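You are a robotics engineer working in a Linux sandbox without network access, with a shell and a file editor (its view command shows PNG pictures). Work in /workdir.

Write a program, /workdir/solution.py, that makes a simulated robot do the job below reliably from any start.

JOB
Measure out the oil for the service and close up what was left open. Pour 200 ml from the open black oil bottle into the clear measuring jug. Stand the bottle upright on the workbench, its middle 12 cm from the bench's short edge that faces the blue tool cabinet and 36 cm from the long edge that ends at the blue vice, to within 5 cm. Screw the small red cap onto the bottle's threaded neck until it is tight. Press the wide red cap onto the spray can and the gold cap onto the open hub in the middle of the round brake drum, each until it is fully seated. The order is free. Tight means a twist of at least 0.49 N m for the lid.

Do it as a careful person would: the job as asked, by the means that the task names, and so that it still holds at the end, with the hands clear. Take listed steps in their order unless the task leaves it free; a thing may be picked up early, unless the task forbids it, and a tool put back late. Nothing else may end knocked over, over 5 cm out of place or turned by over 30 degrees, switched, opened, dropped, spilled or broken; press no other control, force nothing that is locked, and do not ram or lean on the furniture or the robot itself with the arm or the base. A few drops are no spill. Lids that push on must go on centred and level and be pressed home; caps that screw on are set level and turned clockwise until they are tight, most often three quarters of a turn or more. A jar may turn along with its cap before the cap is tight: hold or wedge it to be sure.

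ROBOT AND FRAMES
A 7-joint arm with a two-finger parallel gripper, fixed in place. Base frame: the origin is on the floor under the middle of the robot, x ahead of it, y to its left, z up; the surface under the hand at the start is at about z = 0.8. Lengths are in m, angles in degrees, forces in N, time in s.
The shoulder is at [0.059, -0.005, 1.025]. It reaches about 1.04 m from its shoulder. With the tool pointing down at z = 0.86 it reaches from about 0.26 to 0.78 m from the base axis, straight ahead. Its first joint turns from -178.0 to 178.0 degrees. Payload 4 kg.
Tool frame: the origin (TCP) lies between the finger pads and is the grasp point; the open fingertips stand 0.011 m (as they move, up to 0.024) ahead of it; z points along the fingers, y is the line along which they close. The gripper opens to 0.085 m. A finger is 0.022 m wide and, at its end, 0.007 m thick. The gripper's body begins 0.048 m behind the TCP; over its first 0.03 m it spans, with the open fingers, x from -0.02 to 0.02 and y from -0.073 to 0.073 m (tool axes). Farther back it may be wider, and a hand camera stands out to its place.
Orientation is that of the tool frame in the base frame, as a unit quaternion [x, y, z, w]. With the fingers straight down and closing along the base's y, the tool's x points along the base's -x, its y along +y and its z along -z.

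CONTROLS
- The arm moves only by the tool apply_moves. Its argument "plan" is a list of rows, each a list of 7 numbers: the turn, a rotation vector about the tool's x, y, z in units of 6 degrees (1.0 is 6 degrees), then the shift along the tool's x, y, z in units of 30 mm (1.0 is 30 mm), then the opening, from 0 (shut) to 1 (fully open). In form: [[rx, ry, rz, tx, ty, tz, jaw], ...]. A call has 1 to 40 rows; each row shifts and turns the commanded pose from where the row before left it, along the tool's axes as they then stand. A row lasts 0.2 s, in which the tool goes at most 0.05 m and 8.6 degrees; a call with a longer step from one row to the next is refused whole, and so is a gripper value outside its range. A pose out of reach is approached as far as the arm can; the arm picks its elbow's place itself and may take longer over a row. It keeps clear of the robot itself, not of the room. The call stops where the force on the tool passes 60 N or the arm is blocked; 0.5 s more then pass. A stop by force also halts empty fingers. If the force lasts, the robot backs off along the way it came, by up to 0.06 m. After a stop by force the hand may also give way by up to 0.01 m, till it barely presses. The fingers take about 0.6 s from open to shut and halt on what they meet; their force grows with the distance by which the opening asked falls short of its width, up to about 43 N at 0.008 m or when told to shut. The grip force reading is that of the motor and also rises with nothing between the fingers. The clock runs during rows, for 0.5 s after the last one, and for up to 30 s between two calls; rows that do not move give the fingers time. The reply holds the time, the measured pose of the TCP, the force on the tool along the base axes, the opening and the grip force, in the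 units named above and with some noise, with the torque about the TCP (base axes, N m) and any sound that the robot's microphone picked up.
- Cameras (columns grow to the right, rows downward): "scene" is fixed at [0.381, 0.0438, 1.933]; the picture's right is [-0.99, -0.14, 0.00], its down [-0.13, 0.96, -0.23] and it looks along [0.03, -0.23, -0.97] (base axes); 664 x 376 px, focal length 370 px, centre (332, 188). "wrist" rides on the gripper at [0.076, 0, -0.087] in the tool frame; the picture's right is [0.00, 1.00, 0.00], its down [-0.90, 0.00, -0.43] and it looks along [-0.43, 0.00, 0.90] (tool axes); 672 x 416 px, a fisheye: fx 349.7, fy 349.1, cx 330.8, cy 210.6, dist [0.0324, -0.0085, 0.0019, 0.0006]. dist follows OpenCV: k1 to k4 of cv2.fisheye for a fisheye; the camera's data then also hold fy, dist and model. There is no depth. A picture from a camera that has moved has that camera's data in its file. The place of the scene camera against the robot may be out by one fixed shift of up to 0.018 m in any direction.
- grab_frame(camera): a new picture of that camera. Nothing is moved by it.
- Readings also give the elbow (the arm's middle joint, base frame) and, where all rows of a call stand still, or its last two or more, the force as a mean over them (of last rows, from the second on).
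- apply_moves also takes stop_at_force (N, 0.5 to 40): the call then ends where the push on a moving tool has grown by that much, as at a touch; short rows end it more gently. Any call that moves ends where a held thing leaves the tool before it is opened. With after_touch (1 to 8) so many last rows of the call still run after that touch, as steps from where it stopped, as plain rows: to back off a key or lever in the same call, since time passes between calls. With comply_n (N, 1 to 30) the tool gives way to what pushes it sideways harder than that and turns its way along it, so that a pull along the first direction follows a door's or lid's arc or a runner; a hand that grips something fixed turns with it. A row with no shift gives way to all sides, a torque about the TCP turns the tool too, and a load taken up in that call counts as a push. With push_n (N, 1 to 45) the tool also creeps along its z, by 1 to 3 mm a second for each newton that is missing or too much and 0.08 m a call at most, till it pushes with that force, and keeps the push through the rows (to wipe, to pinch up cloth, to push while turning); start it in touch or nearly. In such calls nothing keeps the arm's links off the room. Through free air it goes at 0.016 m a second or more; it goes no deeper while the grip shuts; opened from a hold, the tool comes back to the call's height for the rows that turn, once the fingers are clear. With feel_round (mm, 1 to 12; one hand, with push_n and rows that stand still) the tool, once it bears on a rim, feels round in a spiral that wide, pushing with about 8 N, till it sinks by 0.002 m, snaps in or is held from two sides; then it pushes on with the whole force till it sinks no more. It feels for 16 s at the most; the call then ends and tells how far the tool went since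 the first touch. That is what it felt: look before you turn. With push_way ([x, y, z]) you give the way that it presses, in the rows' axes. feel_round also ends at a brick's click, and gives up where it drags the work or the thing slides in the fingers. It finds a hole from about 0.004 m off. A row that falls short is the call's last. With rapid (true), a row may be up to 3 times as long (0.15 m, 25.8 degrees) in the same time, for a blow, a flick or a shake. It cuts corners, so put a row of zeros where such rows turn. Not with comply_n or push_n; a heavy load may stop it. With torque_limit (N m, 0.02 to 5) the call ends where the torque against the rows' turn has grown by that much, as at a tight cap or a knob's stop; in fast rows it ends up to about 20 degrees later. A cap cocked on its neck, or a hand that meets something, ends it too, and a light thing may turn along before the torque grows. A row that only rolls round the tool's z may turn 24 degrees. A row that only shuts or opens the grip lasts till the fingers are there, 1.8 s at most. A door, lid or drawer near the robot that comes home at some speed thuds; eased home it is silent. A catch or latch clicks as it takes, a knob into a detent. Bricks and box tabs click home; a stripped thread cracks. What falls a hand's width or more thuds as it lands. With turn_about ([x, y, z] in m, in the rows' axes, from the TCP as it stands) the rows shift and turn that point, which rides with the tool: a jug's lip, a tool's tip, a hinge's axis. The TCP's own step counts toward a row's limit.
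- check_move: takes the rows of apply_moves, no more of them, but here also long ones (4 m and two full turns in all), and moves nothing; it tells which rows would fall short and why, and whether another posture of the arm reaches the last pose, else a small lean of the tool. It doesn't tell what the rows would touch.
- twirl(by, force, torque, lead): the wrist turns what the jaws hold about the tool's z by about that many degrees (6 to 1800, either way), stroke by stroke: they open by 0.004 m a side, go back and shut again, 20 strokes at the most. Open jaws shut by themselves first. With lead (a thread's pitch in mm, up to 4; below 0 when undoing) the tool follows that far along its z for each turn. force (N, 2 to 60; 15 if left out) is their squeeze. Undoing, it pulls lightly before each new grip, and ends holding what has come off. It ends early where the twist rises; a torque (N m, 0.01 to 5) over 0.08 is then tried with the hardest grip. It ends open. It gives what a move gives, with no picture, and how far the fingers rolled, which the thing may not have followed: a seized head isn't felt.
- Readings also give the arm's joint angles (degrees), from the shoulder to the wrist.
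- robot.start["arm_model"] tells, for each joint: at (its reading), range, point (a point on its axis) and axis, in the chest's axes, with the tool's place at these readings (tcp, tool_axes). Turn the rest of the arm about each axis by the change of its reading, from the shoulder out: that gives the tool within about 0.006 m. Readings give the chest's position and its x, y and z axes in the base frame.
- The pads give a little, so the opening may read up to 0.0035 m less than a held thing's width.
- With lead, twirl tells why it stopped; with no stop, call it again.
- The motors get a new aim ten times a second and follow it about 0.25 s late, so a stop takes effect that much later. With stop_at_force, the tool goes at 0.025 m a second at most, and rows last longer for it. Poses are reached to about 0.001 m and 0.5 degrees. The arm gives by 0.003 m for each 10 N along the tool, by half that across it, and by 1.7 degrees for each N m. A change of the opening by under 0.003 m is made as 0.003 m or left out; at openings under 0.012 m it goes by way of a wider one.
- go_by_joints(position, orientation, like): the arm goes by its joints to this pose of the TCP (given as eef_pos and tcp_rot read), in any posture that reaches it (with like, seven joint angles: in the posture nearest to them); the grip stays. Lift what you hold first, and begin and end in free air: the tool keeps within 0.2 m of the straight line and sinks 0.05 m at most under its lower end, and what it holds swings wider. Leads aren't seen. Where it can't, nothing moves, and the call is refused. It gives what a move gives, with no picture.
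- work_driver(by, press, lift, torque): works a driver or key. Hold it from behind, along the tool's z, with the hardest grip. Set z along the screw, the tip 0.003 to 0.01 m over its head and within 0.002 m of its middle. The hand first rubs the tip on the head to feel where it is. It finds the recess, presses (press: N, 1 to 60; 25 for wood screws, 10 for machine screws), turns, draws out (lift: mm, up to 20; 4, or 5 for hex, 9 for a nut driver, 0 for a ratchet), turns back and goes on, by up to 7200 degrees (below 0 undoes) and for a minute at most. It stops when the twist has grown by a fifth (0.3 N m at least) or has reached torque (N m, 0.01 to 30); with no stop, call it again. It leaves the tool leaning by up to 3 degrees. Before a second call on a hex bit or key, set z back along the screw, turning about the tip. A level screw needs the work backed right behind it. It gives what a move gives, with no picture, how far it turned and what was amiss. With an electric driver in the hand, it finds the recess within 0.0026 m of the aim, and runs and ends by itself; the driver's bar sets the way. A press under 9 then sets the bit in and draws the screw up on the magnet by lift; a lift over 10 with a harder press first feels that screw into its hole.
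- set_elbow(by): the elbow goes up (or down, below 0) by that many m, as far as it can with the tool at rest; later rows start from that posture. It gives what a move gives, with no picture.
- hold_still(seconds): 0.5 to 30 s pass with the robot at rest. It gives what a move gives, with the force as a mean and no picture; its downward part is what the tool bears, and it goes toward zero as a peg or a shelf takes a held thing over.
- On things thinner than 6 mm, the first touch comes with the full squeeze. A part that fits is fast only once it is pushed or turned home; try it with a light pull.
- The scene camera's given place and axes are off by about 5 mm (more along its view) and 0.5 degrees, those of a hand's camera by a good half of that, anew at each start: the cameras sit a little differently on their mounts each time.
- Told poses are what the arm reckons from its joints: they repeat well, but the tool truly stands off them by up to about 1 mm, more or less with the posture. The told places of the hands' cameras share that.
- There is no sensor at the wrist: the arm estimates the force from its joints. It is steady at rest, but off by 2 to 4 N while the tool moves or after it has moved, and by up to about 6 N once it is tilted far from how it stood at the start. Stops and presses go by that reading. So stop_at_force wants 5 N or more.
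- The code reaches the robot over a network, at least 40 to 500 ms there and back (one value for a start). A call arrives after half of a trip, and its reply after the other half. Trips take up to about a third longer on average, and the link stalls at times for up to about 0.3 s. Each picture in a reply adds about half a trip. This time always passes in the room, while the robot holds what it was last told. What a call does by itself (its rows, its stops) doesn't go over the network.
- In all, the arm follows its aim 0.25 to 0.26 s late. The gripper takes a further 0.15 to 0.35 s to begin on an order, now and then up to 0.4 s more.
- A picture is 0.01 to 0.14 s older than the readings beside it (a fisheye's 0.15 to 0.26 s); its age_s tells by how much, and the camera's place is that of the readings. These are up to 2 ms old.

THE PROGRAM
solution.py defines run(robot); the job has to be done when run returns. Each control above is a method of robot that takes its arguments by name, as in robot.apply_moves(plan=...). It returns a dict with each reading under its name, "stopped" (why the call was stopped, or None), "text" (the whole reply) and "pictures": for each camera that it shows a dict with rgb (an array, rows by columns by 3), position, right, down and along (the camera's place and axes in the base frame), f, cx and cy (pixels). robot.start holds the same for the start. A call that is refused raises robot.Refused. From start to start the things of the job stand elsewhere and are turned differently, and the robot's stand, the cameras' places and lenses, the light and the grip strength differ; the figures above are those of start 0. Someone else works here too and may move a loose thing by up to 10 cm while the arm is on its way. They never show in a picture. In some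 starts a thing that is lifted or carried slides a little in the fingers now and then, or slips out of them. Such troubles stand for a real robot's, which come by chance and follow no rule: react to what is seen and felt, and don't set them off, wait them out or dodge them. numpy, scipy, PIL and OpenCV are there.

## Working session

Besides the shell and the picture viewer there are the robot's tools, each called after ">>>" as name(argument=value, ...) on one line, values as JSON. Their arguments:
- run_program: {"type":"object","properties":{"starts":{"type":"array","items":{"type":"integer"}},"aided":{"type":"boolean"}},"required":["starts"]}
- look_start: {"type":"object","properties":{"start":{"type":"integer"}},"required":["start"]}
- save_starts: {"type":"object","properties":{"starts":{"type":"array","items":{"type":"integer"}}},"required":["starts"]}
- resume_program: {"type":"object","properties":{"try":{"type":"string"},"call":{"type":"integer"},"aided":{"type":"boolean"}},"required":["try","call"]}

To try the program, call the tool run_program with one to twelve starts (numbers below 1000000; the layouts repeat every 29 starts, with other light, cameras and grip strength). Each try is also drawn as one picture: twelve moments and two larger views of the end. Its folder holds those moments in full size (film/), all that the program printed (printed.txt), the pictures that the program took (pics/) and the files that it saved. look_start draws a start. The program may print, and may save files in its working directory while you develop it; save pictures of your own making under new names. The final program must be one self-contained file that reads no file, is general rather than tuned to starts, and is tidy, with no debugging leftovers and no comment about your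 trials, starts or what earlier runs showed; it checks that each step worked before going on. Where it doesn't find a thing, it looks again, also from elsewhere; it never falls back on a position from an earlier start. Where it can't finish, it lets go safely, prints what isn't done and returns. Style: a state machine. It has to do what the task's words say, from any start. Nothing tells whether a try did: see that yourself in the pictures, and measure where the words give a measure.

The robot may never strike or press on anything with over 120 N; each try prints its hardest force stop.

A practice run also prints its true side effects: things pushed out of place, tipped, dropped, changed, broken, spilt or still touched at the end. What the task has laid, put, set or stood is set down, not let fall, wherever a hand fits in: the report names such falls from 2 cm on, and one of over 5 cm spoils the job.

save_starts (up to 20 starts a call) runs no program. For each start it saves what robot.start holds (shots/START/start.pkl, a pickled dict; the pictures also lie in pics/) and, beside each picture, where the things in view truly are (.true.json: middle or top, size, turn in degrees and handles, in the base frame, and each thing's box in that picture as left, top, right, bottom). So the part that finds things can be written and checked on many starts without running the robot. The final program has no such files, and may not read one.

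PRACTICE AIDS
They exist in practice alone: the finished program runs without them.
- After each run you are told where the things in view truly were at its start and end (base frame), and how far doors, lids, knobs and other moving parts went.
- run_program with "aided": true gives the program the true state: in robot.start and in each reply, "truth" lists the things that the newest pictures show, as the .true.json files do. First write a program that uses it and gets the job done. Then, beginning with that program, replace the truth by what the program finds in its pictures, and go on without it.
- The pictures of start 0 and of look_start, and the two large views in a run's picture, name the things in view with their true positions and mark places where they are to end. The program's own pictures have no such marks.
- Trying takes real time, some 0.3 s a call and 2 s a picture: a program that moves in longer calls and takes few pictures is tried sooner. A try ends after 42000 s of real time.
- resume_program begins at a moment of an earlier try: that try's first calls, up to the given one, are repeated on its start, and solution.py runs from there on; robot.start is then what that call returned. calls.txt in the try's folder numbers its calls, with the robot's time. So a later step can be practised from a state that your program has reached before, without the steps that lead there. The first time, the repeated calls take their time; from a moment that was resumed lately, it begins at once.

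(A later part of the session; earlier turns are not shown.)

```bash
        shape = Shape(shape.sure, shape.height, parts, rims, colour=None if name == "gold cap" else shape.colour)
        free, view.free = view.free, np.ones_like(view.free)
        slide = 0.011 if name == "bottle" else 0.006
        guesses = [chain(tool, (held[0] + slide * way[[0, 2, 1]], held[1])) for way in (np.zeros(3), *circle(1, 6))]
        found = []
        for spin in (0.5, 7):
            spread = np.array([slide, 0.001, slide, 0.3, spin, 0])
            found.append(best_fit(shape, [view], guesses, spread, tool[1]))
        view.free = free
        pose, quality = found[found[1][1] > 1.1 * found[0][1]]
        return chain(undo(tool), pose) if quality > 0.75 * shape.sure else held

'''+e[b:]
e=e.replace('''        self.things = {}
        self.held = {}

    def note(self, name, pose):
        self.things[name] = pose
        foot, rot = pose
        self.room.put(''','''        self.bare = None
        self.things, self.held = {}, {}
        self.upset = set()

    def place_of(self, name):
        if name not in self.things:
            raise Trouble("the %s has not been found" % name)
        return self.things[name][0]

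    def note(self, name, pose):
        self.things[name] = pose
        foot, rot = pose
        if tilt_of(pose):
            shape = SHAPES[name]
            middle = (foot + rot[:, 2] * shape.height / 2)[:2]
            self.room.put(name, (middle, middle, np.hypot(shape.radius, shape.height / 2), 2 * shape.radius))
            return
        self.room.put(''')
e=e.replace('''        room.things = self.room.things
''','''        room.things = {other: self.room.things[other] for other, pose in self.things.items()
                       if pose[0][2] < BENCH_Z + 0.05}
''')
e=e.replace('''        """Looks over the whole bench from above and notes where these things are."""''','''        """Looks over the whole bench from above and notes where these things are. Gives those that it missed."""''')
e=e.replace('''        for name in names:
            self.forget(name)
        for name in names:
''','''        known = dict(self.things)
        for name in names:
            self.forget(name)
        for name in names:
''')
e=e.replace('''        self.map_clutter(chart)

''','''        missed = [name for name in names if name not in self.things]
        for name in set(missed) & set(known):
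            self.note(name, known[name])
        self.map_clutter(chart)
        return missed

''')
e=e.replace('''        self.room.layers = [(chart.grid, distance, CLUTTER_HEIGHT)] if odd.any() else []
''','''        self.room.layers = [(chart.grid, distance, CLUTTER_HEIGHT)] if odd.any() else []
        self.bare = chart.grid, ndimage.distance_transform_edt(cloth < 0.5 * count + 0.1) * chart.grid.cell

    def free_places(self):
        """The roomiest places on the bare bench within easy reach."""
        grid, bare = self.bare
        points = grid.points(0.02)
        xy, reach = points[..., :2], np.linalg.norm(points[..., :2], axis=-1)
        room = np.minimum(bare, self.room.gap(points[..., None, :], 0, ("bench",)))
        room = np.where(self.on_bench(xy, 0.08) & (reach > 0.35) & (reach < 0.68), room, -1)
        for _ in range(4):
            place = grid.peak(room)[0]
            room[np.linalg.norm(xy - place, axis=-1) < 0.08] = -1
            yield at(place, 0)
''')
e=e.replace('''level_spread(0.006, 6 * (name == "bottle")))''','''level_spread(0.006, 6 * (name == "bottle" or tilt_of(before) == 90)))''')
e=e.replace('''    def sighting(''','''    def follow_others(self, name, view):
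        """Finds anew the other things that should show in a view and don't. Tells whether any has moved."""
        moved = []
        for other, pose in list(self.things.items()):
            shape, top = SHAPES[other], pose[0] + SHAPES[other].height / 2 * UP
            if other in LOOSE and other != name and shape.outline(view, pose)[3].mean() > 0.75 \\
                    and not self.blocked(self.arm.pose, top, (other,)) \\
                    and fit(shape, [view], pose, level_spread(0.004), 3)[1] < 0.65 * shape.sure:
                moved.append(self.spot(other, view) or 0)
        return max(moved, default=0) > 0.008

    def sighting(''')
e=e.replace('''        """Goes and finds a thing anew, if need be from several sides."""
        for distance, aside in ((0.33, 0), (0.4, 50), (0.45, -50)):
            if self.spot(name, self.face(name, distance, 70, aside)) is not None:
                return self.things[name]
        self.forget(name)
''','''        """Goes and finds a thing anew, if need be from several sides."""
        for distance, aside in ((0.33, 0), (0.4, 50), (0.45, -50)):
            view = self.face(name, distance, 70, aside)
            if self.spot(name, view) is not None:
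                self.follow_others(name, view)
                return self.things[name]
''')
e=e.replace('''        foot = self.things[name][0]
        target = foot + SHAPES[name].height / 2 * UP
''','''        foot = self.place_of(name)
        target = foot + SHAPES[name].height / 2 * self.things[name][1][:, 2]
''')
e=e.replace('(0, 0, 0, 0, 0.022, 0.223)]','(0, 0, 0, 0, 0.022, 0.226)]')
open('p5_eye.py','w').write(e)
f=open('p4_find.py').read()
f=f.replace('''def best_fit(shape, views, poses, spread):
    """The best fit from several first guesses."""
    pose = max((fit(shape, views, pose, spread, 3) for pose in poses), key=lambda result: result[1])[0]
    return fit(shape, views, fit(shape, views, pose, spread / 2)[0], spread / 5)
''','''def best_fit(shape, views, poses, spread, frame=LEVEL):
    """The best fit from several first guesses."""
    pose = max((fit(shape, views, pose, spread, 3, frame) for pose in poses), key=lambda result: result[1])[0]
    return fit(shape, views, fit(shape, views, pose, spread / 2, 5, frame)[0], spread / 5, 5, frame)
''').replace('frame=np.eye(3)','frame=LEVEL')
open('p4_find.py','w').write(f)
E
cat > t25.py <<'E'
from t21 import *
class A: pass
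rng=np.random.default_rng(1)
for f,d,v in held_views():
    (name,pose),=d['held'].items(); t=d['truth'][name]; out=[]; t0=time.time()
    for k in range(1 if name=='bottle' else 4):
        a=rng.uniform(0,6.28); sh=0.007*(k>0)*np.array([np.cos(a),0,np.sin(a)]); R=turn([0,1,0],(k>0)*rng.uniform(-5,5))
        e=Eye.__new__(Eye); e.arm=A(); e.arm.pose=d['p'],d['R']; e.arm.width=d['w']; e.held={name:(R@pose[0]+sh,R@pose[1])}
        P=chain(e.arm.pose,e.refit_load(name,v))
        er=1e3*(P[0]+P[1][:,2]*MID[name]-t['centre']); out.append('%.1f z %4.1f t %4.1f'%(np.hypot(*er[:2]),er[2],np.degrees(np.arccos(min(1,P[1][2,2])))))
    print(f,name[:5],t['tilt'],' | '.join(out),'%.1fs'%((time.time()-t0)/len(out)))
E
python3 t25.py
```

```text
026_start2/v09 gold  0 0.3 z -0.0 t  0.3 | 0.4 z  0.1 t  0.9 | 0.3 z -0.1 t  0.2 | 0.3 z -0.1 t  0.2 0.1s
027_start2/v09 gold  0 0.6 z  0.0 t  0.4 | 0.6 z  0.0 t  0.2 | 0.6 z -0.0 t  0.9 | 0.6 z  0.0 t  0.4 0.1s
027_start21/v09 gold  0 1.3 z  0.2 t  0.2 | 1.3 z  0.2 t  0.6 | 1.3 z  0.3 t  0.3 | 1.4 z  0.6 t  2.0 0.1s
028_start2/v09 gold  0 0.8 z  0.1 t  0.5 | 0.7 z -0.1 t  0.6 | 0.9 z  0.1 t  2.1 | 0.6 z -0.1 t  1.7 0.1s
028_start2/v12 wide  0 0.2 z  0.7 t  1.1 | 0.2 z  0.7 t  1.3 | 0.2 z  0.6 t  1.1 | 1.7 z  1.9 t  3.0 0.2s
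028_start33/v09 gold  0 1.0 z -0.4 t  0.7 | 1.0 z -0.4 t  0.8 | 1.0 z -0.4 t  1.0 | 0.5 z -0.0 t  1.0 0.1s
028_start33/v12 wide  0 1.3 z  0.9 t  1.1 | 1.3 z  1.1 t  1.4 | 1.4 z  1.1 t  1.8 | 2.4 z  2.0 t  2.9 0.2s
028_start6/v09 gold  0 1.2 z -1.0 t  1.0 | 1.1 z -0.7 t  0.7 | 1.2 z -1.0 t  1.4 | 0.9 z -0.7 t  0.6 0.1s
028_start6/v12 wide  0 1.7 z  0.8 t  0.8 | 1.7 z  0.8 t  1.1 | 1.7 z  0.9 t  4.7 | 1.7 z  0.9 t  1.1 0.2s
028_start8/v09 gold  0 0.1 z -0.4 t  0.6 | 0.1 z -0.5 t  1.2 | 0.1 z -0.4 t  0.5 | 0.1 z -0.4 t  0.4 0.1s
028_start8/v12 wide  0 1.3 z  0.5 t  2.0 | 1.5 z  0.9 t  4.4 | 1.7 z  1.2 t  5.5 | 1.5 z  0.9 t  5.3 0.2s
028_start8/v15 bottl 6 0.8 z -0.8 t  6.1 0.1s
028_start8/v16 bottl 6 1.5 z -1.0 t  6.5 0.1s
028_start8/v17 bottl 11 3.3 z -1.5 t 10.7 0.1s
028_start8/v18 bottl 15 4.8 z -1.9 t 13.1 0.1s
028_start8/v21 small 1 1.1 z -0.4 t  0.9 | 1.0 z -0.2 t  1.0 | 1.1 z -0.3 t  1.1 | 1.0 z -0.3 t  1.3 0.1s
028_start8/v22 small 2 1.0 z  0.5 t  0.5 | 1.1 z  0.4 t  1.0 | 1.1 z  0.3 t  0.8 | 1.2 z  0.0 t  2.8 0.1s
028_start8/v23 small 0 0.6 z  1.2 t  2.4 | 0.6 z  0.7 t  1.5 | 0.6 z  0.9 t  2.0 | 0.6 z  1.1 t  2.3 0.1s
```

```bash
cd /workdir; ls; ls dev; wc -l dev/p[0-9]_*.py dev/x_log.py dev/plan29.py; cat dev/build.sh; cat dev/p1_geometry.py dev/p2_motion.py
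```

```text
__pycache__
dev
pics
runs
shots
solution.py
start0
base0.py
build.sh
cam0.py
dbg1.py
dbg2.py
dbg3.py
dry.py
dryall.py
exp1.py
exp10.py
exp11.py
exp12.py
exp13.py
exp2.py
exp3.py
exp4.py
exp5.py
exp6.py
exp7.py
exp8.py
exp9.py
kin0.py
layouts.json
lib.py
m_scene0.png
m_scene1.png
m_scene2.png
m_wrist0.png
m_wrist1.png
m_wrist2.png
mklay.py
mont.py
old_p6.txt
p1_geometry.py
p2_motion.py
p3_view.py
p4_find.py
p5_eye.py
p6_job.py
pk.py
plan29.py
sv.py
t1.py
t10.py
t11.py
t12.py
t13.py
t14.py
t15.py
t16.py
t2.py
t20.py
t21.py
t22.py
t23.py
t24.py
t25.py
t3.py
t4.py
t5.py
t6.py
t7.py
t8.py
t9.py
tr.py
v.png
v0.png
v1.png
v2.png
v_bottle.png
v_can.png
v_drum.png
v_jug.png
v_vice.png
x_log.py
x_survey.py
x_t.py
x_truth.py
  102 dev/p1_geometry.py
  352 dev/p2_motion.py
  193 dev/p3_view.py
  254 dev/p4_find.py
  235 dev/p5_eye.py
  674 dev/p6_job.py
   89 dev/x_log.py
   38 dev/plan29.py
 1937 total
#!/bin/bash
# usage: build.sh [extra files]  -> /workdir/solution.py
cd /workdir/dev && cat p[0-9]_*.py "$@" > ../solution.py && python3 -m py_compile ../solution.py
"""Service job at the workbench: measure out 200 ml of oil, stand the bottle at its place, fit three caps.

The job is a state machine (class Job). Below it lie a motion layer (Kinematics, Room, Arm) and a vision layer
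(View, Eye and the find_* / fit_* functions). Lengths are in m, angles in degrees, joint angles in radians.
"""
from collections import Counter, namedtuple

import cv2
import numpy as np
from scipy import ndimage, optimize
from scipy.spatial.transform import Rotation

UP = np.array([0.0, 0.0, 1.0])
LEVEL = np.eye(3)
BENCH_Z = 0.8


class Trouble(Exception):
    """A step did not work out; the state machine decides how to go on."""


# ---------------------------------------------------------------------------------------------------- geometry

def unit(v):
    v = np.asarray(v, float)
    return v / np.linalg.norm(v, axis=-1, keepdims=True)


def turn(axis, degrees):
    return Rotation.from_rotvec(unit(axis) * np.radians(degrees)).as_matrix()


def heading(azimuth):
    return np.array([np.cos(np.radians(azimuth)), np.sin(np.radians(azimuth)), 0.0])


def azimuth_of(v):
    return float(np.degrees(np.arctan2(v[1], v[0])))


def at(xy, height):
    """The point that lies this high over the bench."""
    return np.array([xy[0], xy[1], BENCH_Z + height])


def leaning(azimuth, lean):
    """Tool axes with the fingers leaning from straight down toward the azimuth, the camera on that side."""
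    return turn(UP, azimuth) @ turn([0, 1, 0], -lean) @ np.diag([1.0, -1.0, -1.0])


def facing(rot):
    """The azimuth that leaning() takes for these tool axes."""
    return azimuth_of(rot[:, 1]) + 90


def wrapped(degrees, period=360):
    return (degrees + period / 2) % period - period / 2


def angle_between(a, b):
    return float(np.degrees(Rotation.from_matrix(a.T @ b).magnitude()))


def chain(outer, inner):
    """A pose (place, axes) that is given in the frame of another pose."""
    return outer[0] + outer[1] @ inner[0], outer[1] @ inner[1]


def undo(pose):
    return -pose[1].T @ pose[0], pose[1].T


def raised(pose, by):
    return pose[0] + by * UP, pose[1]


def backed(pose, by):
    return pose[0] - by * pose[1][:, 2], pose[1]


def rolled(pose, by):
    return pose[0], pose[1] @ turn(UP, by)


def apart(a, b):
    """The level distance of two places."""
    return float(np.linalg.norm(np.asarray(a)[:2] - np.asarray(b)[:2]))


def line(start, end, step=0.03, swing=6.0, count=None):
    """Evenly spaced poses from one pose (left out) to another."""
    (p0, r0), (p1, r1) = start, end
    spin = Rotation.from_matrix(r0.T @ r1).as_rotvec()
    n = count or max(1, int(np.ceil(max(np.linalg.norm(p1 - p0) / step, np.degrees(np.linalg.norm(spin)) / swing))))
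    return [(p0 + (p1 - p0) * k / n, r0 @ Rotation.from_rotvec(spin * k / n).as_matrix()) for k in range(1, n + 1)]


def circle(radius, count=72):
    a = np.linspace(0, 2 * np.pi, count, endpoint=False)
    return radius * np.stack([np.cos(a), np.sin(a), 0 * a], 1)


# ------------------------------------------------------------------------------------------------------ motion

def mirrored(balls):
    return [(x, s * y, z, r) for x, y, z, r in balls for s in ((1, -1) if y else (1,))]


# The hand as balls (x, y, z, radius) in the tool frame.
FINGER_BALLS = np.array(mirrored([(0, 0.046, 0.002, 0.011), (0, 0.048, -0.018, 0.013)]))
HAND_BALLS = np.array(mirrored([
    (0, 0.055, -0.045, 0.02), (0, 0.055, -0.075, 0.02), (0, 0.05, -0.1, 0.018), (0, 0.02, -0.078, 0.028),
    (0, 0, -0.115, 0.04), (0, 0, -0.15, 0.04), (0, 0, -0.19, 0.04), (0, 0, -0.23, 0.042), (0, 0, -0.27, 0.047),
    (0.083, 0, -0.104, 0.022), (0.062, 0.03, -0.156, 0.025), (0.062, 0, -0.156, 0.025),
    (-0.038, 0, -0.105, 0.022), (-0.038, 0, -0.125, 0.022)]))
NO_BALLS = np.zeros((0, 4))
# The post on the robot's stand, and the head that it carries.
POST_XY, POST_RADIUS = np.array([-0.04, 0.17]), 0.025
HEAD_AT, HEAD_RADIUS = np.array([-0.04, 0.17, 1.5]), 0.075


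def placed(balls, tcp, tool):
    """The centres of the tool frame's balls at each of a batch of poses."""
    return tcp[:, None] + balls[:, :3] @ tool.transpose(0, 2, 1)


def post_gap(centres, radii):
    """Least distance of the balls from the post, its head, and the unseen room behind the robot."""
    post = np.linalg.norm(centres[..., :2] - POST_XY, axis=-1) - POST_RADIUS
    head = np.linalg.norm(centres - HEAD_AT, axis=-1) - HEAD_RADIUS
    return np.minimum(np.minimum(post, head) - radii, centres[..., 0] + 0.25).min(-1, initial=1)


class Kinematics:
    """Forward and inverse kinematics for whole batches of postures."""

    def __init__(self, start):
        model = start["arm_model"]
        axes, origin = np.array(start["chest axes"]).T, np.array(start["chest position"])
        self.rest = np.radians(model["at"])
        self.low, self.high = np.radians(model["range"]).T
        self.points = np.array(model["point"]) @ axes.T + origin
        self.axes = unit(np.array(model["axis"]) @ axes.T)
        self.tcp = axes @ np.array(model["tcp"]) + origin
        self.tool = Rotation.from_matrix(axes @ np.array(model["tool_axes"]).T).as_matrix()
        self.cross = np.array([np.cross(np.eye(3), a) for a in self.axes])

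    def forward(self, q):
        """TCP, tool axes, joint points and joint axes of each posture."""
        change = np.atleast_2d(q) - self.rest
        rot, shift = np.tile(np.eye(3), (len(change), 1, 1)), np.zeros((len(change), 3))
        points, axes = np.empty((2, len(change), 7, 3))
        for i, k in enumerate(self.cross):
            points[:, i], axes[:, i] = rot @ self.points[i] + shift, rot @ self.axes[i]
            a = change[:, i, None, None]
            rot = rot @ (np.eye(3) + np.sin(a) * k + (1 - np.cos(a)) * (k @ k))
            shift = points[:, i] - rot @ self.points[i]
        return rot @ self.tcp + shift, rot @ self.tool, points, axes

    def inverse(self, p, rot, q, rounds=40):
        """Postures that reach the poses with the elbow swung as in the seeds q, and whether each one does."""
        q = np.array(np.atleast_2d(q), float)
        swing = q[:, 2].copy()
        for k in range(rounds + 1):
            tcp, tool, points, axes = self.forward(q)
            spin = Rotation.from_matrix(rot @ tool.transpose(0, 2, 1)).as_rotvec()
            error = np.concatenate([p - tcp, 0.3 * spin], 1)
            if k == rounds:
                return q, np.linalg.norm(error, axis=1) < 0.001
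            jac = np.concatenate([np.cross(axes, tcp[:, None] - points), 0.3 * axes], 2).transpose(0, 2, 1)
            damping = (1e-4 + 0.05 * (error ** 2).sum(1))[:, None, None] * np.eye(6)
            inverse = np.linalg.solve(jac @ jac.transpose(0, 2, 1) + damping, jac).transpose(0, 2, 1)
            step = (inverse @ error[..., None])[..., 0]
            if k < rounds - 4:
                ease = np.maximum(0, self.low + 0.3 - q) - np.maximum(0, q - self.high + 0.3)
                ease[:, 2] += 0.3 * (swing - q[:, 2])
                step += ease - (inverse @ (jac @ ease[..., None]))[..., 0]
            step /= np.maximum(1, np.abs(step).max(1) / 0.4)[:, None]
            q = np.clip(q + step, self.low + 0.04, self.high - 0.04)

    def in_reach(self, p, rot):
        """Whether the wrist's middle lies within the arm's length of the shoulder at these poses."""
        shoulder, elbow, wrist = self.points[[1, 3, 5]]
        length = np.linalg.norm(elbow - shoulder) + np.linalg.norm(wrist - elbow)
        return np.linalg.norm(p + rot @ ((wrist - self.tcp) @ self.tool) - shoulder, axis=-1) < length + 0.01

    def strain(self, q):
        """How awkward postures are: joints near their ends, the elbow swung out or behind the shoulder."""
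        near = np.maximum(0, 0.35 - np.minimum(q - self.low, self.high - q))
        return 12 * (near ** 2).sum(-1) + 0.5 * q[..., 2] ** 2 + np.minimum(0, q[..., 1] + 0.3) ** 2

    def seeds(self, p):
        facing = np.arctan2(p[1], p[0] - self.points[0, 0])
        wrists = [(0, 0.9, 0, 0), (0, -0.7, 0, 0), (0, 0.9, 2, 0), (0, 0.9, -2, 0)]
        wrists += [(s * 1.5, b * 1.2, -s * b * 1.2, s * b * 0.6) for s in (1, -1) for b in (1, -1)]
        return np.array([[facing + aside + 0.7 * q3, 0.5, q3, 1.7, q5, q6, q7]
                         for q5, q6, q7, aside in wrists for q3 in (0, 0.7, -0.7)])


class Room:
    """What the arm has to keep clear of: upright things of known shape, and mapped clutter of known height."""

    def __init__(self):
        self.things = {}
        self.layers = []

    def put(self, name, *posts):
        """Each post is (end, other end, radius, height): a rounded upright slab on the bench."""
        self.things[name] = posts

    def gap(self, centres, radii, skip=()):
        """Least distance of the balls (last axis) from the bench and from what stands on it."""
        xy, z = centres[..., :2], centres[..., 2]
        walls = [(grid.read(distance, xy), height) for grid, distance, height in self.layers]
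        for name, posts in self.things.items():
            for a, b, radius, height in posts if name not in skip else ():
                along = np.clip((xy - a) @ (b - a) / max((b - a) @ (b - a), 1e-9), 0, 1)
                walls.append((np.linalg.norm(xy - a - along[..., None] * (b - a), axis=-1) - radius, height))
        least = z - (0 if "bench" in skip else BENCH_Z)
        for aside, height in walls:
            above = z - BENCH_Z - height
            outside = np.hypot(np.maximum(aside, 0), np.maximum(above, 0))
            least = np.minimum(least, outside + np.minimum(np.maximum(aside, above), 0))
        return (least - radii).min(-1, initial=1)


class Arm:
    """Plans and makes moves, and keeps the newest readings."""

    def __init__(self, robot, room):
        self.robot, self.room = robot, room
        self.kin = Kinematics(robot.start)
        self.reply = robot.start
        self.sounds = ""
        self.jaw = 1.0
        self.load = NO_BALLS
        self.random = np.random.default_rng(0)

    @property
    def p(self):
        return np.array(self.reply["eef_pos"])

    @property
    def rot(self):
        return Rotation.from_quat(self.reply["tcp_rot"]).as_matrix()

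    @property
    def pose(self):
        return self.p, self.rot

    @property
    def q(self):
        return np.radians(self.reply["joint angles"])

    @property
    def width(self):
        return self.reply["gripper_width"]

    def grips(self):
        """Whether something is squeezed between the fingers."""
        return self.reply["grasp_force"] > 4 and self.width > 0.012

    # Planning

    def hand_gap(self, tcp, tool, skip, load):
        """Least distance of the hand and its load from the room. Only fingers and load may skip the bench."""
        parts = (HAND_BALLS, set(skip) - {"bench"}), (FINGER_BALLS, skip), (load, skip)
        return np.min([self.room.gap(placed(balls, tcp, tool), balls[..., 3], free) for balls, free in parts], 0)

    def arm_gap(self, q, skip, load):
        """Least distance of the arm from the room, and of arm, hand and load from the robot itself."""
        tcp, tool, points, _ = self.kin.forward(q)
        share = np.linspace(0, 1, 7)[:, None]
        upper = points[:, 1, None] * (1 - share) + points[:, 3, None] * share
        lower = points[:, 3, None] * (1 - share) + points[:, 5, None] * share
        links = np.concatenate([upper[:, 2:], lower], 1)
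        trunk = np.concatenate([upper[:, :5], points[:, 1, None] - np.outer([0.08, 0.16, 0.24], UP)], 1)
        gaps = [self.room.gap(links, 0.06, set(skip) - {"bench"}), post_gap(links, 0.06)]
        for balls in (HAND_BALLS, FINGER_BALLS, load):
            centres = placed(balls, tcp, tool)
            own = np.linalg.norm(centres[:, :, None] - trunk[:, None], axis=-1).min(2) - balls[..., 3] - 0.065
            gaps += [own.min(1, initial=1), post_gap(centres, balls[..., 3])]
        return np.min(gaps, 0)

    def clearance(self, q):
        return np.minimum(self.hand_gap(*self.kin.forward(q)[:2], (), self.load), self.arm_gap(q, (), self.load))

    def postures(self, places, axes):
        """All postures found for each pose: their joint angles and the index of their pose."""
        seeds = np.array([self.kin.seeds(p) for p in places])
        index = np.repeat(np.arange(len(places)), seeds.shape[1])
        q, reached = self.kin.inverse(places[index], axes[index], seeds.reshape(-1, 7))
        fresh = np.zeros(len(q), bool)
        fresh[np.unique(np.column_stack([index, np.round(q * 2)]), axis=0, return_index=True)[1]] = True
        return q[reached & fresh], index[reached & fresh]

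    def options(self, paths, costs=0.0, skip=(), load=None, laden=range(99), here=False, wanted=0.03, least=0.008):
        """Ways to follow equally long paths of poses, best first: (cost, index of the path, first posture).

        The load is in the hand at the poses that laden names. With here, all begin in the arm's present posture.
        """
        places, axes = (np.array([[pose[part] for pose in path] for path in paths]) for part in (0, 1))
        loads = [(self.load if load is None else load) if k in laden else NO_BALLS for k in range(len(paths[0]))]
        gap = np.min([self.hand_gap(places[:, k], axes[:, k], skip, balls) for k, balls in enumerate(loads)], 0)
        index = np.flatnonzero((gap > least) & self.kin.in_reach(places, axes).all(1))
        q = np.tile(self.q, (len(index), 1))
        if len(index) and not here:
            q, among = self.postures(places[index, 0], axes[index, 0])
            index = index[among]
        first, strain, gap = q, np.zeros(len(q)), gap[index]
        for k, balls in enumerate(loads):
            if not len(q):
                return []
            after, reached = self.kin.inverse(places[index, k], axes[index, k], q, 10)
            gap = np.minimum(gap, self.arm_gap(after, skip, balls))
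            strain = np.maximum(strain, self.kin.strain(after))
            good = reached & (gap > least) & (np.abs(after - q).max(1) < 1.0)
            q, index, first, strain, gap = after[good], index[good], first[good], strain[good], gap[good]
        cost = strain + 2 * (np.maximum(0, wanted - gap) / wanted) ** 2 + 0.08 * np.abs(first - self.q).sum(1)
        cost += np.broadcast_to(costs, len(paths))[index]
        return [(cost[i], index[i], first[i]) for i in np.argsort(cost) if cost[i] < np.inf]

    def price(self, paths, costs=0.0, **limits):
        """The cost of the best way to follow one of these paths."""
        return min((option[0] for option in self.options(paths, costs, **limits)), default=np.inf)

    def route(self, goal, upright=None):
        """Postures to pass on the way to a goal. An upright axis of the tool frame stays near the vertical."""
        start = self.q
        share = np.linspace(0, 1, 25)[:, None, None]
        ends = self.clearance(np.array([start, goal])) - 0.003

        def passable(near, far, gap):
            q = (near * (1 - share) + far * share).reshape(-1, 7)
            tcp, tool = self.kin.forward(q)[:2]
            away = np.linalg.norm(tcp - self.kin.forward(near)[0], axis=1)
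            good = self.clearance(q) > np.minimum(0.035, gap + 0.15 * away)
            if upright is not None:
                good &= (tool @ upright)[:, 2] > np.cos(np.radians(28))
            return good.reshape(len(share), -1).all(0)

        half = ((start + goal) / 2)[None]
        if passable(start, half, ends[0])[0] and passable(goal, half, ends[1])[0]:
            return [goal]
        for spread in (0.2, 0.35, 0.5, 0.7, 1.0):
            mix = self.random.uniform(0, 1, (300, 1))
            vias = start * mix + goal * (1 - mix) + self.random.normal(0, spread, (300, 7)) * [1, 1, 0.3, 1, 1, 1, 1]
            vias = np.clip(vias, self.kin.low + 0.15, self.kin.high - 0.15)
            vias = vias[self.clearance(vias) > 0.04]
            for end, gap in zip((start, goal), ends):
                vias = vias[passable(end, vias, gap)] if len(vias) else vias
            if len(vias):
                length = np.linalg.norm(vias - start, axis=1) + np.linalg.norm(vias - goal, axis=1)
                return [vias[np.argmin(length + self.kin.strain(vias))], goal]
        return None

    def hops(self, start, end):
        """A straight way in joint space, cut into pieces along which the tool goes nearly straight."""
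        tcp = self.kin.forward(np.linspace(start, end, 9))[0]
        if np.linalg.norm(tcp - np.linspace(tcp[0], tcp[-1], 9), axis=1).max() < 0.04:
            return [end]
        return self.hops(start, (start + end) / 2) + self.hops((start + end) / 2, end)

    # Moving

    def call(self, control, **arguments):
        """Works one of the robot's controls. Tells whether it ran to its end."""
        self.reply = control(**arguments)
        self.sounds += "".join(text for text in self.reply["text"].splitlines() if text.startswith("heard"))
        return not self.reply["stopped"]

    def travel(self, goal, upright=None):
        """Goes to a posture by the joints. Tells whether it got there."""
        way = self.route(goal, upright)
        if way is None:
            return False
        for a, b in zip([self.q] + way, way):
            for q in self.hops(a, b):
                tcp, tool = self.kin.forward(q)[:2]
                try:
                    arrived = self.call(self.robot.go_by_joints, position=tcp[0].tolist(), like=np.degrees(q).tolist(),
                                        orientation=Rotation.from_matrix(tool[0]).as_quat().tolist())
                except self.robot.Refused:
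                    return False
                if not arrived:
                    raise Trouble("the arm was stopped on its way: " + self.reply["stopped"])
        return True

    def rise(self, by):
        """Lifts the hand straight up, if it can."""
        path = [raised(self.pose, by * share) for share in (0.5, 1)]
        if self.options([path], here=True, least=min(0, self.clearance(self.q[None])[0]) - 0.005):
            self.trace(path, 0.02)

    def reach(self, paths, costs=0.0, upright=None, **limits):
        """Goes to the beginning of the best of several paths and tells which one that is."""
        options = self.options(paths, costs, **limits)
        for count in (2, 4, 8, 16) if options else ():
            for _, index, q in options[:count]:
                if self.travel(q, upright):
                    return index
            self.rise(0.06)
        raise Trouble("no way found for the arm")

    def follow(self, poses, step, swing, **options):
        """Straight moves through these poses. Tells whether the tool got to the last."""
        poses = [pose for a, b in zip([self.pose] + poses, poses) for pose in line(a, b, step, swing)]
        rows = []
        for (p0, r0), (p1, r1) in zip([self.pose] + poses, poses):
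            spin = Rotation.from_matrix(r0.T @ r1).as_rotvec(degrees=True)
            rows.append([*(spin / 6).tolist(), *(r0.T @ (p1 - p0) / 0.03).tolist(), self.jaw])
        for k in range(0, len(rows), 40):
            p, rot = poses[k:k + 40][-1]
            if not self.call(self.robot.apply_moves, plan=rows[k:k + 40], **options):
                return False
            if np.linalg.norm(self.p - p) > 0.025 or angle_between(self.rot, rot) > 6:
                return False
        return True

    def trace(self, poses, step=0.03, swing=6.0):
        if not self.follow(poses, step, swing):
            raise Trouble("a move fell short: %s" % (self.reply["stopped"] or "out of reach"))

    def withdraw(self, by):
        """Takes the push off the tool, which has given way to it, and lifts it."""
        clear = raised(self.pose, by)
        self.follow([clear], 0.02, 6)
        self.trace([clear], 0.02)

    def touch(self, pose, force):
        """Creeps toward a pose until something is felt. Tells whether something was."""
        return not self.follow([pose], 0.005, 3, stop_at_force=force)

    def press(self, force, rows, **options):
        """Pushes down with a force. The arm gives way inward as it does, and is led that way so as not to shove."""
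        way = unit(-UP - 0.25 * heading(azimuth_of(self.p))) if not options else -UP
        self.call(self.robot.apply_moves, plan=[[0, 0, 0, 0, 0, 0, self.jaw]] * rows, push_n=force,
                  push_way=(way @ self.rot).tolist(), **options)

    def roll(self, turns, **options):
        """Turns the tool about its own axis, clockwise from above, by so many degrees a row."""
        if not self.call(self.robot.apply_moves, plan=[[0, 0, by / 6, 0, 0, 0, self.jaw] for by in turns], **options):
            raise Trouble("a turn was stopped: " + self.reply["stopped"])

    def grip(self, width):
        self.jaw = float(np.clip(width / 0.085, 0, 1))
        self.call(self.robot.apply_moves, plan=[[0, 0, 0, 0, 0, 0, self.jaw]])

    def wait(self, seconds=0.5):
        """Rests, and gives the mean force on the tool."""
        self.call(self.robot.hold_still, seconds=seconds)
        return np.array(self.reply["mean force"])
```

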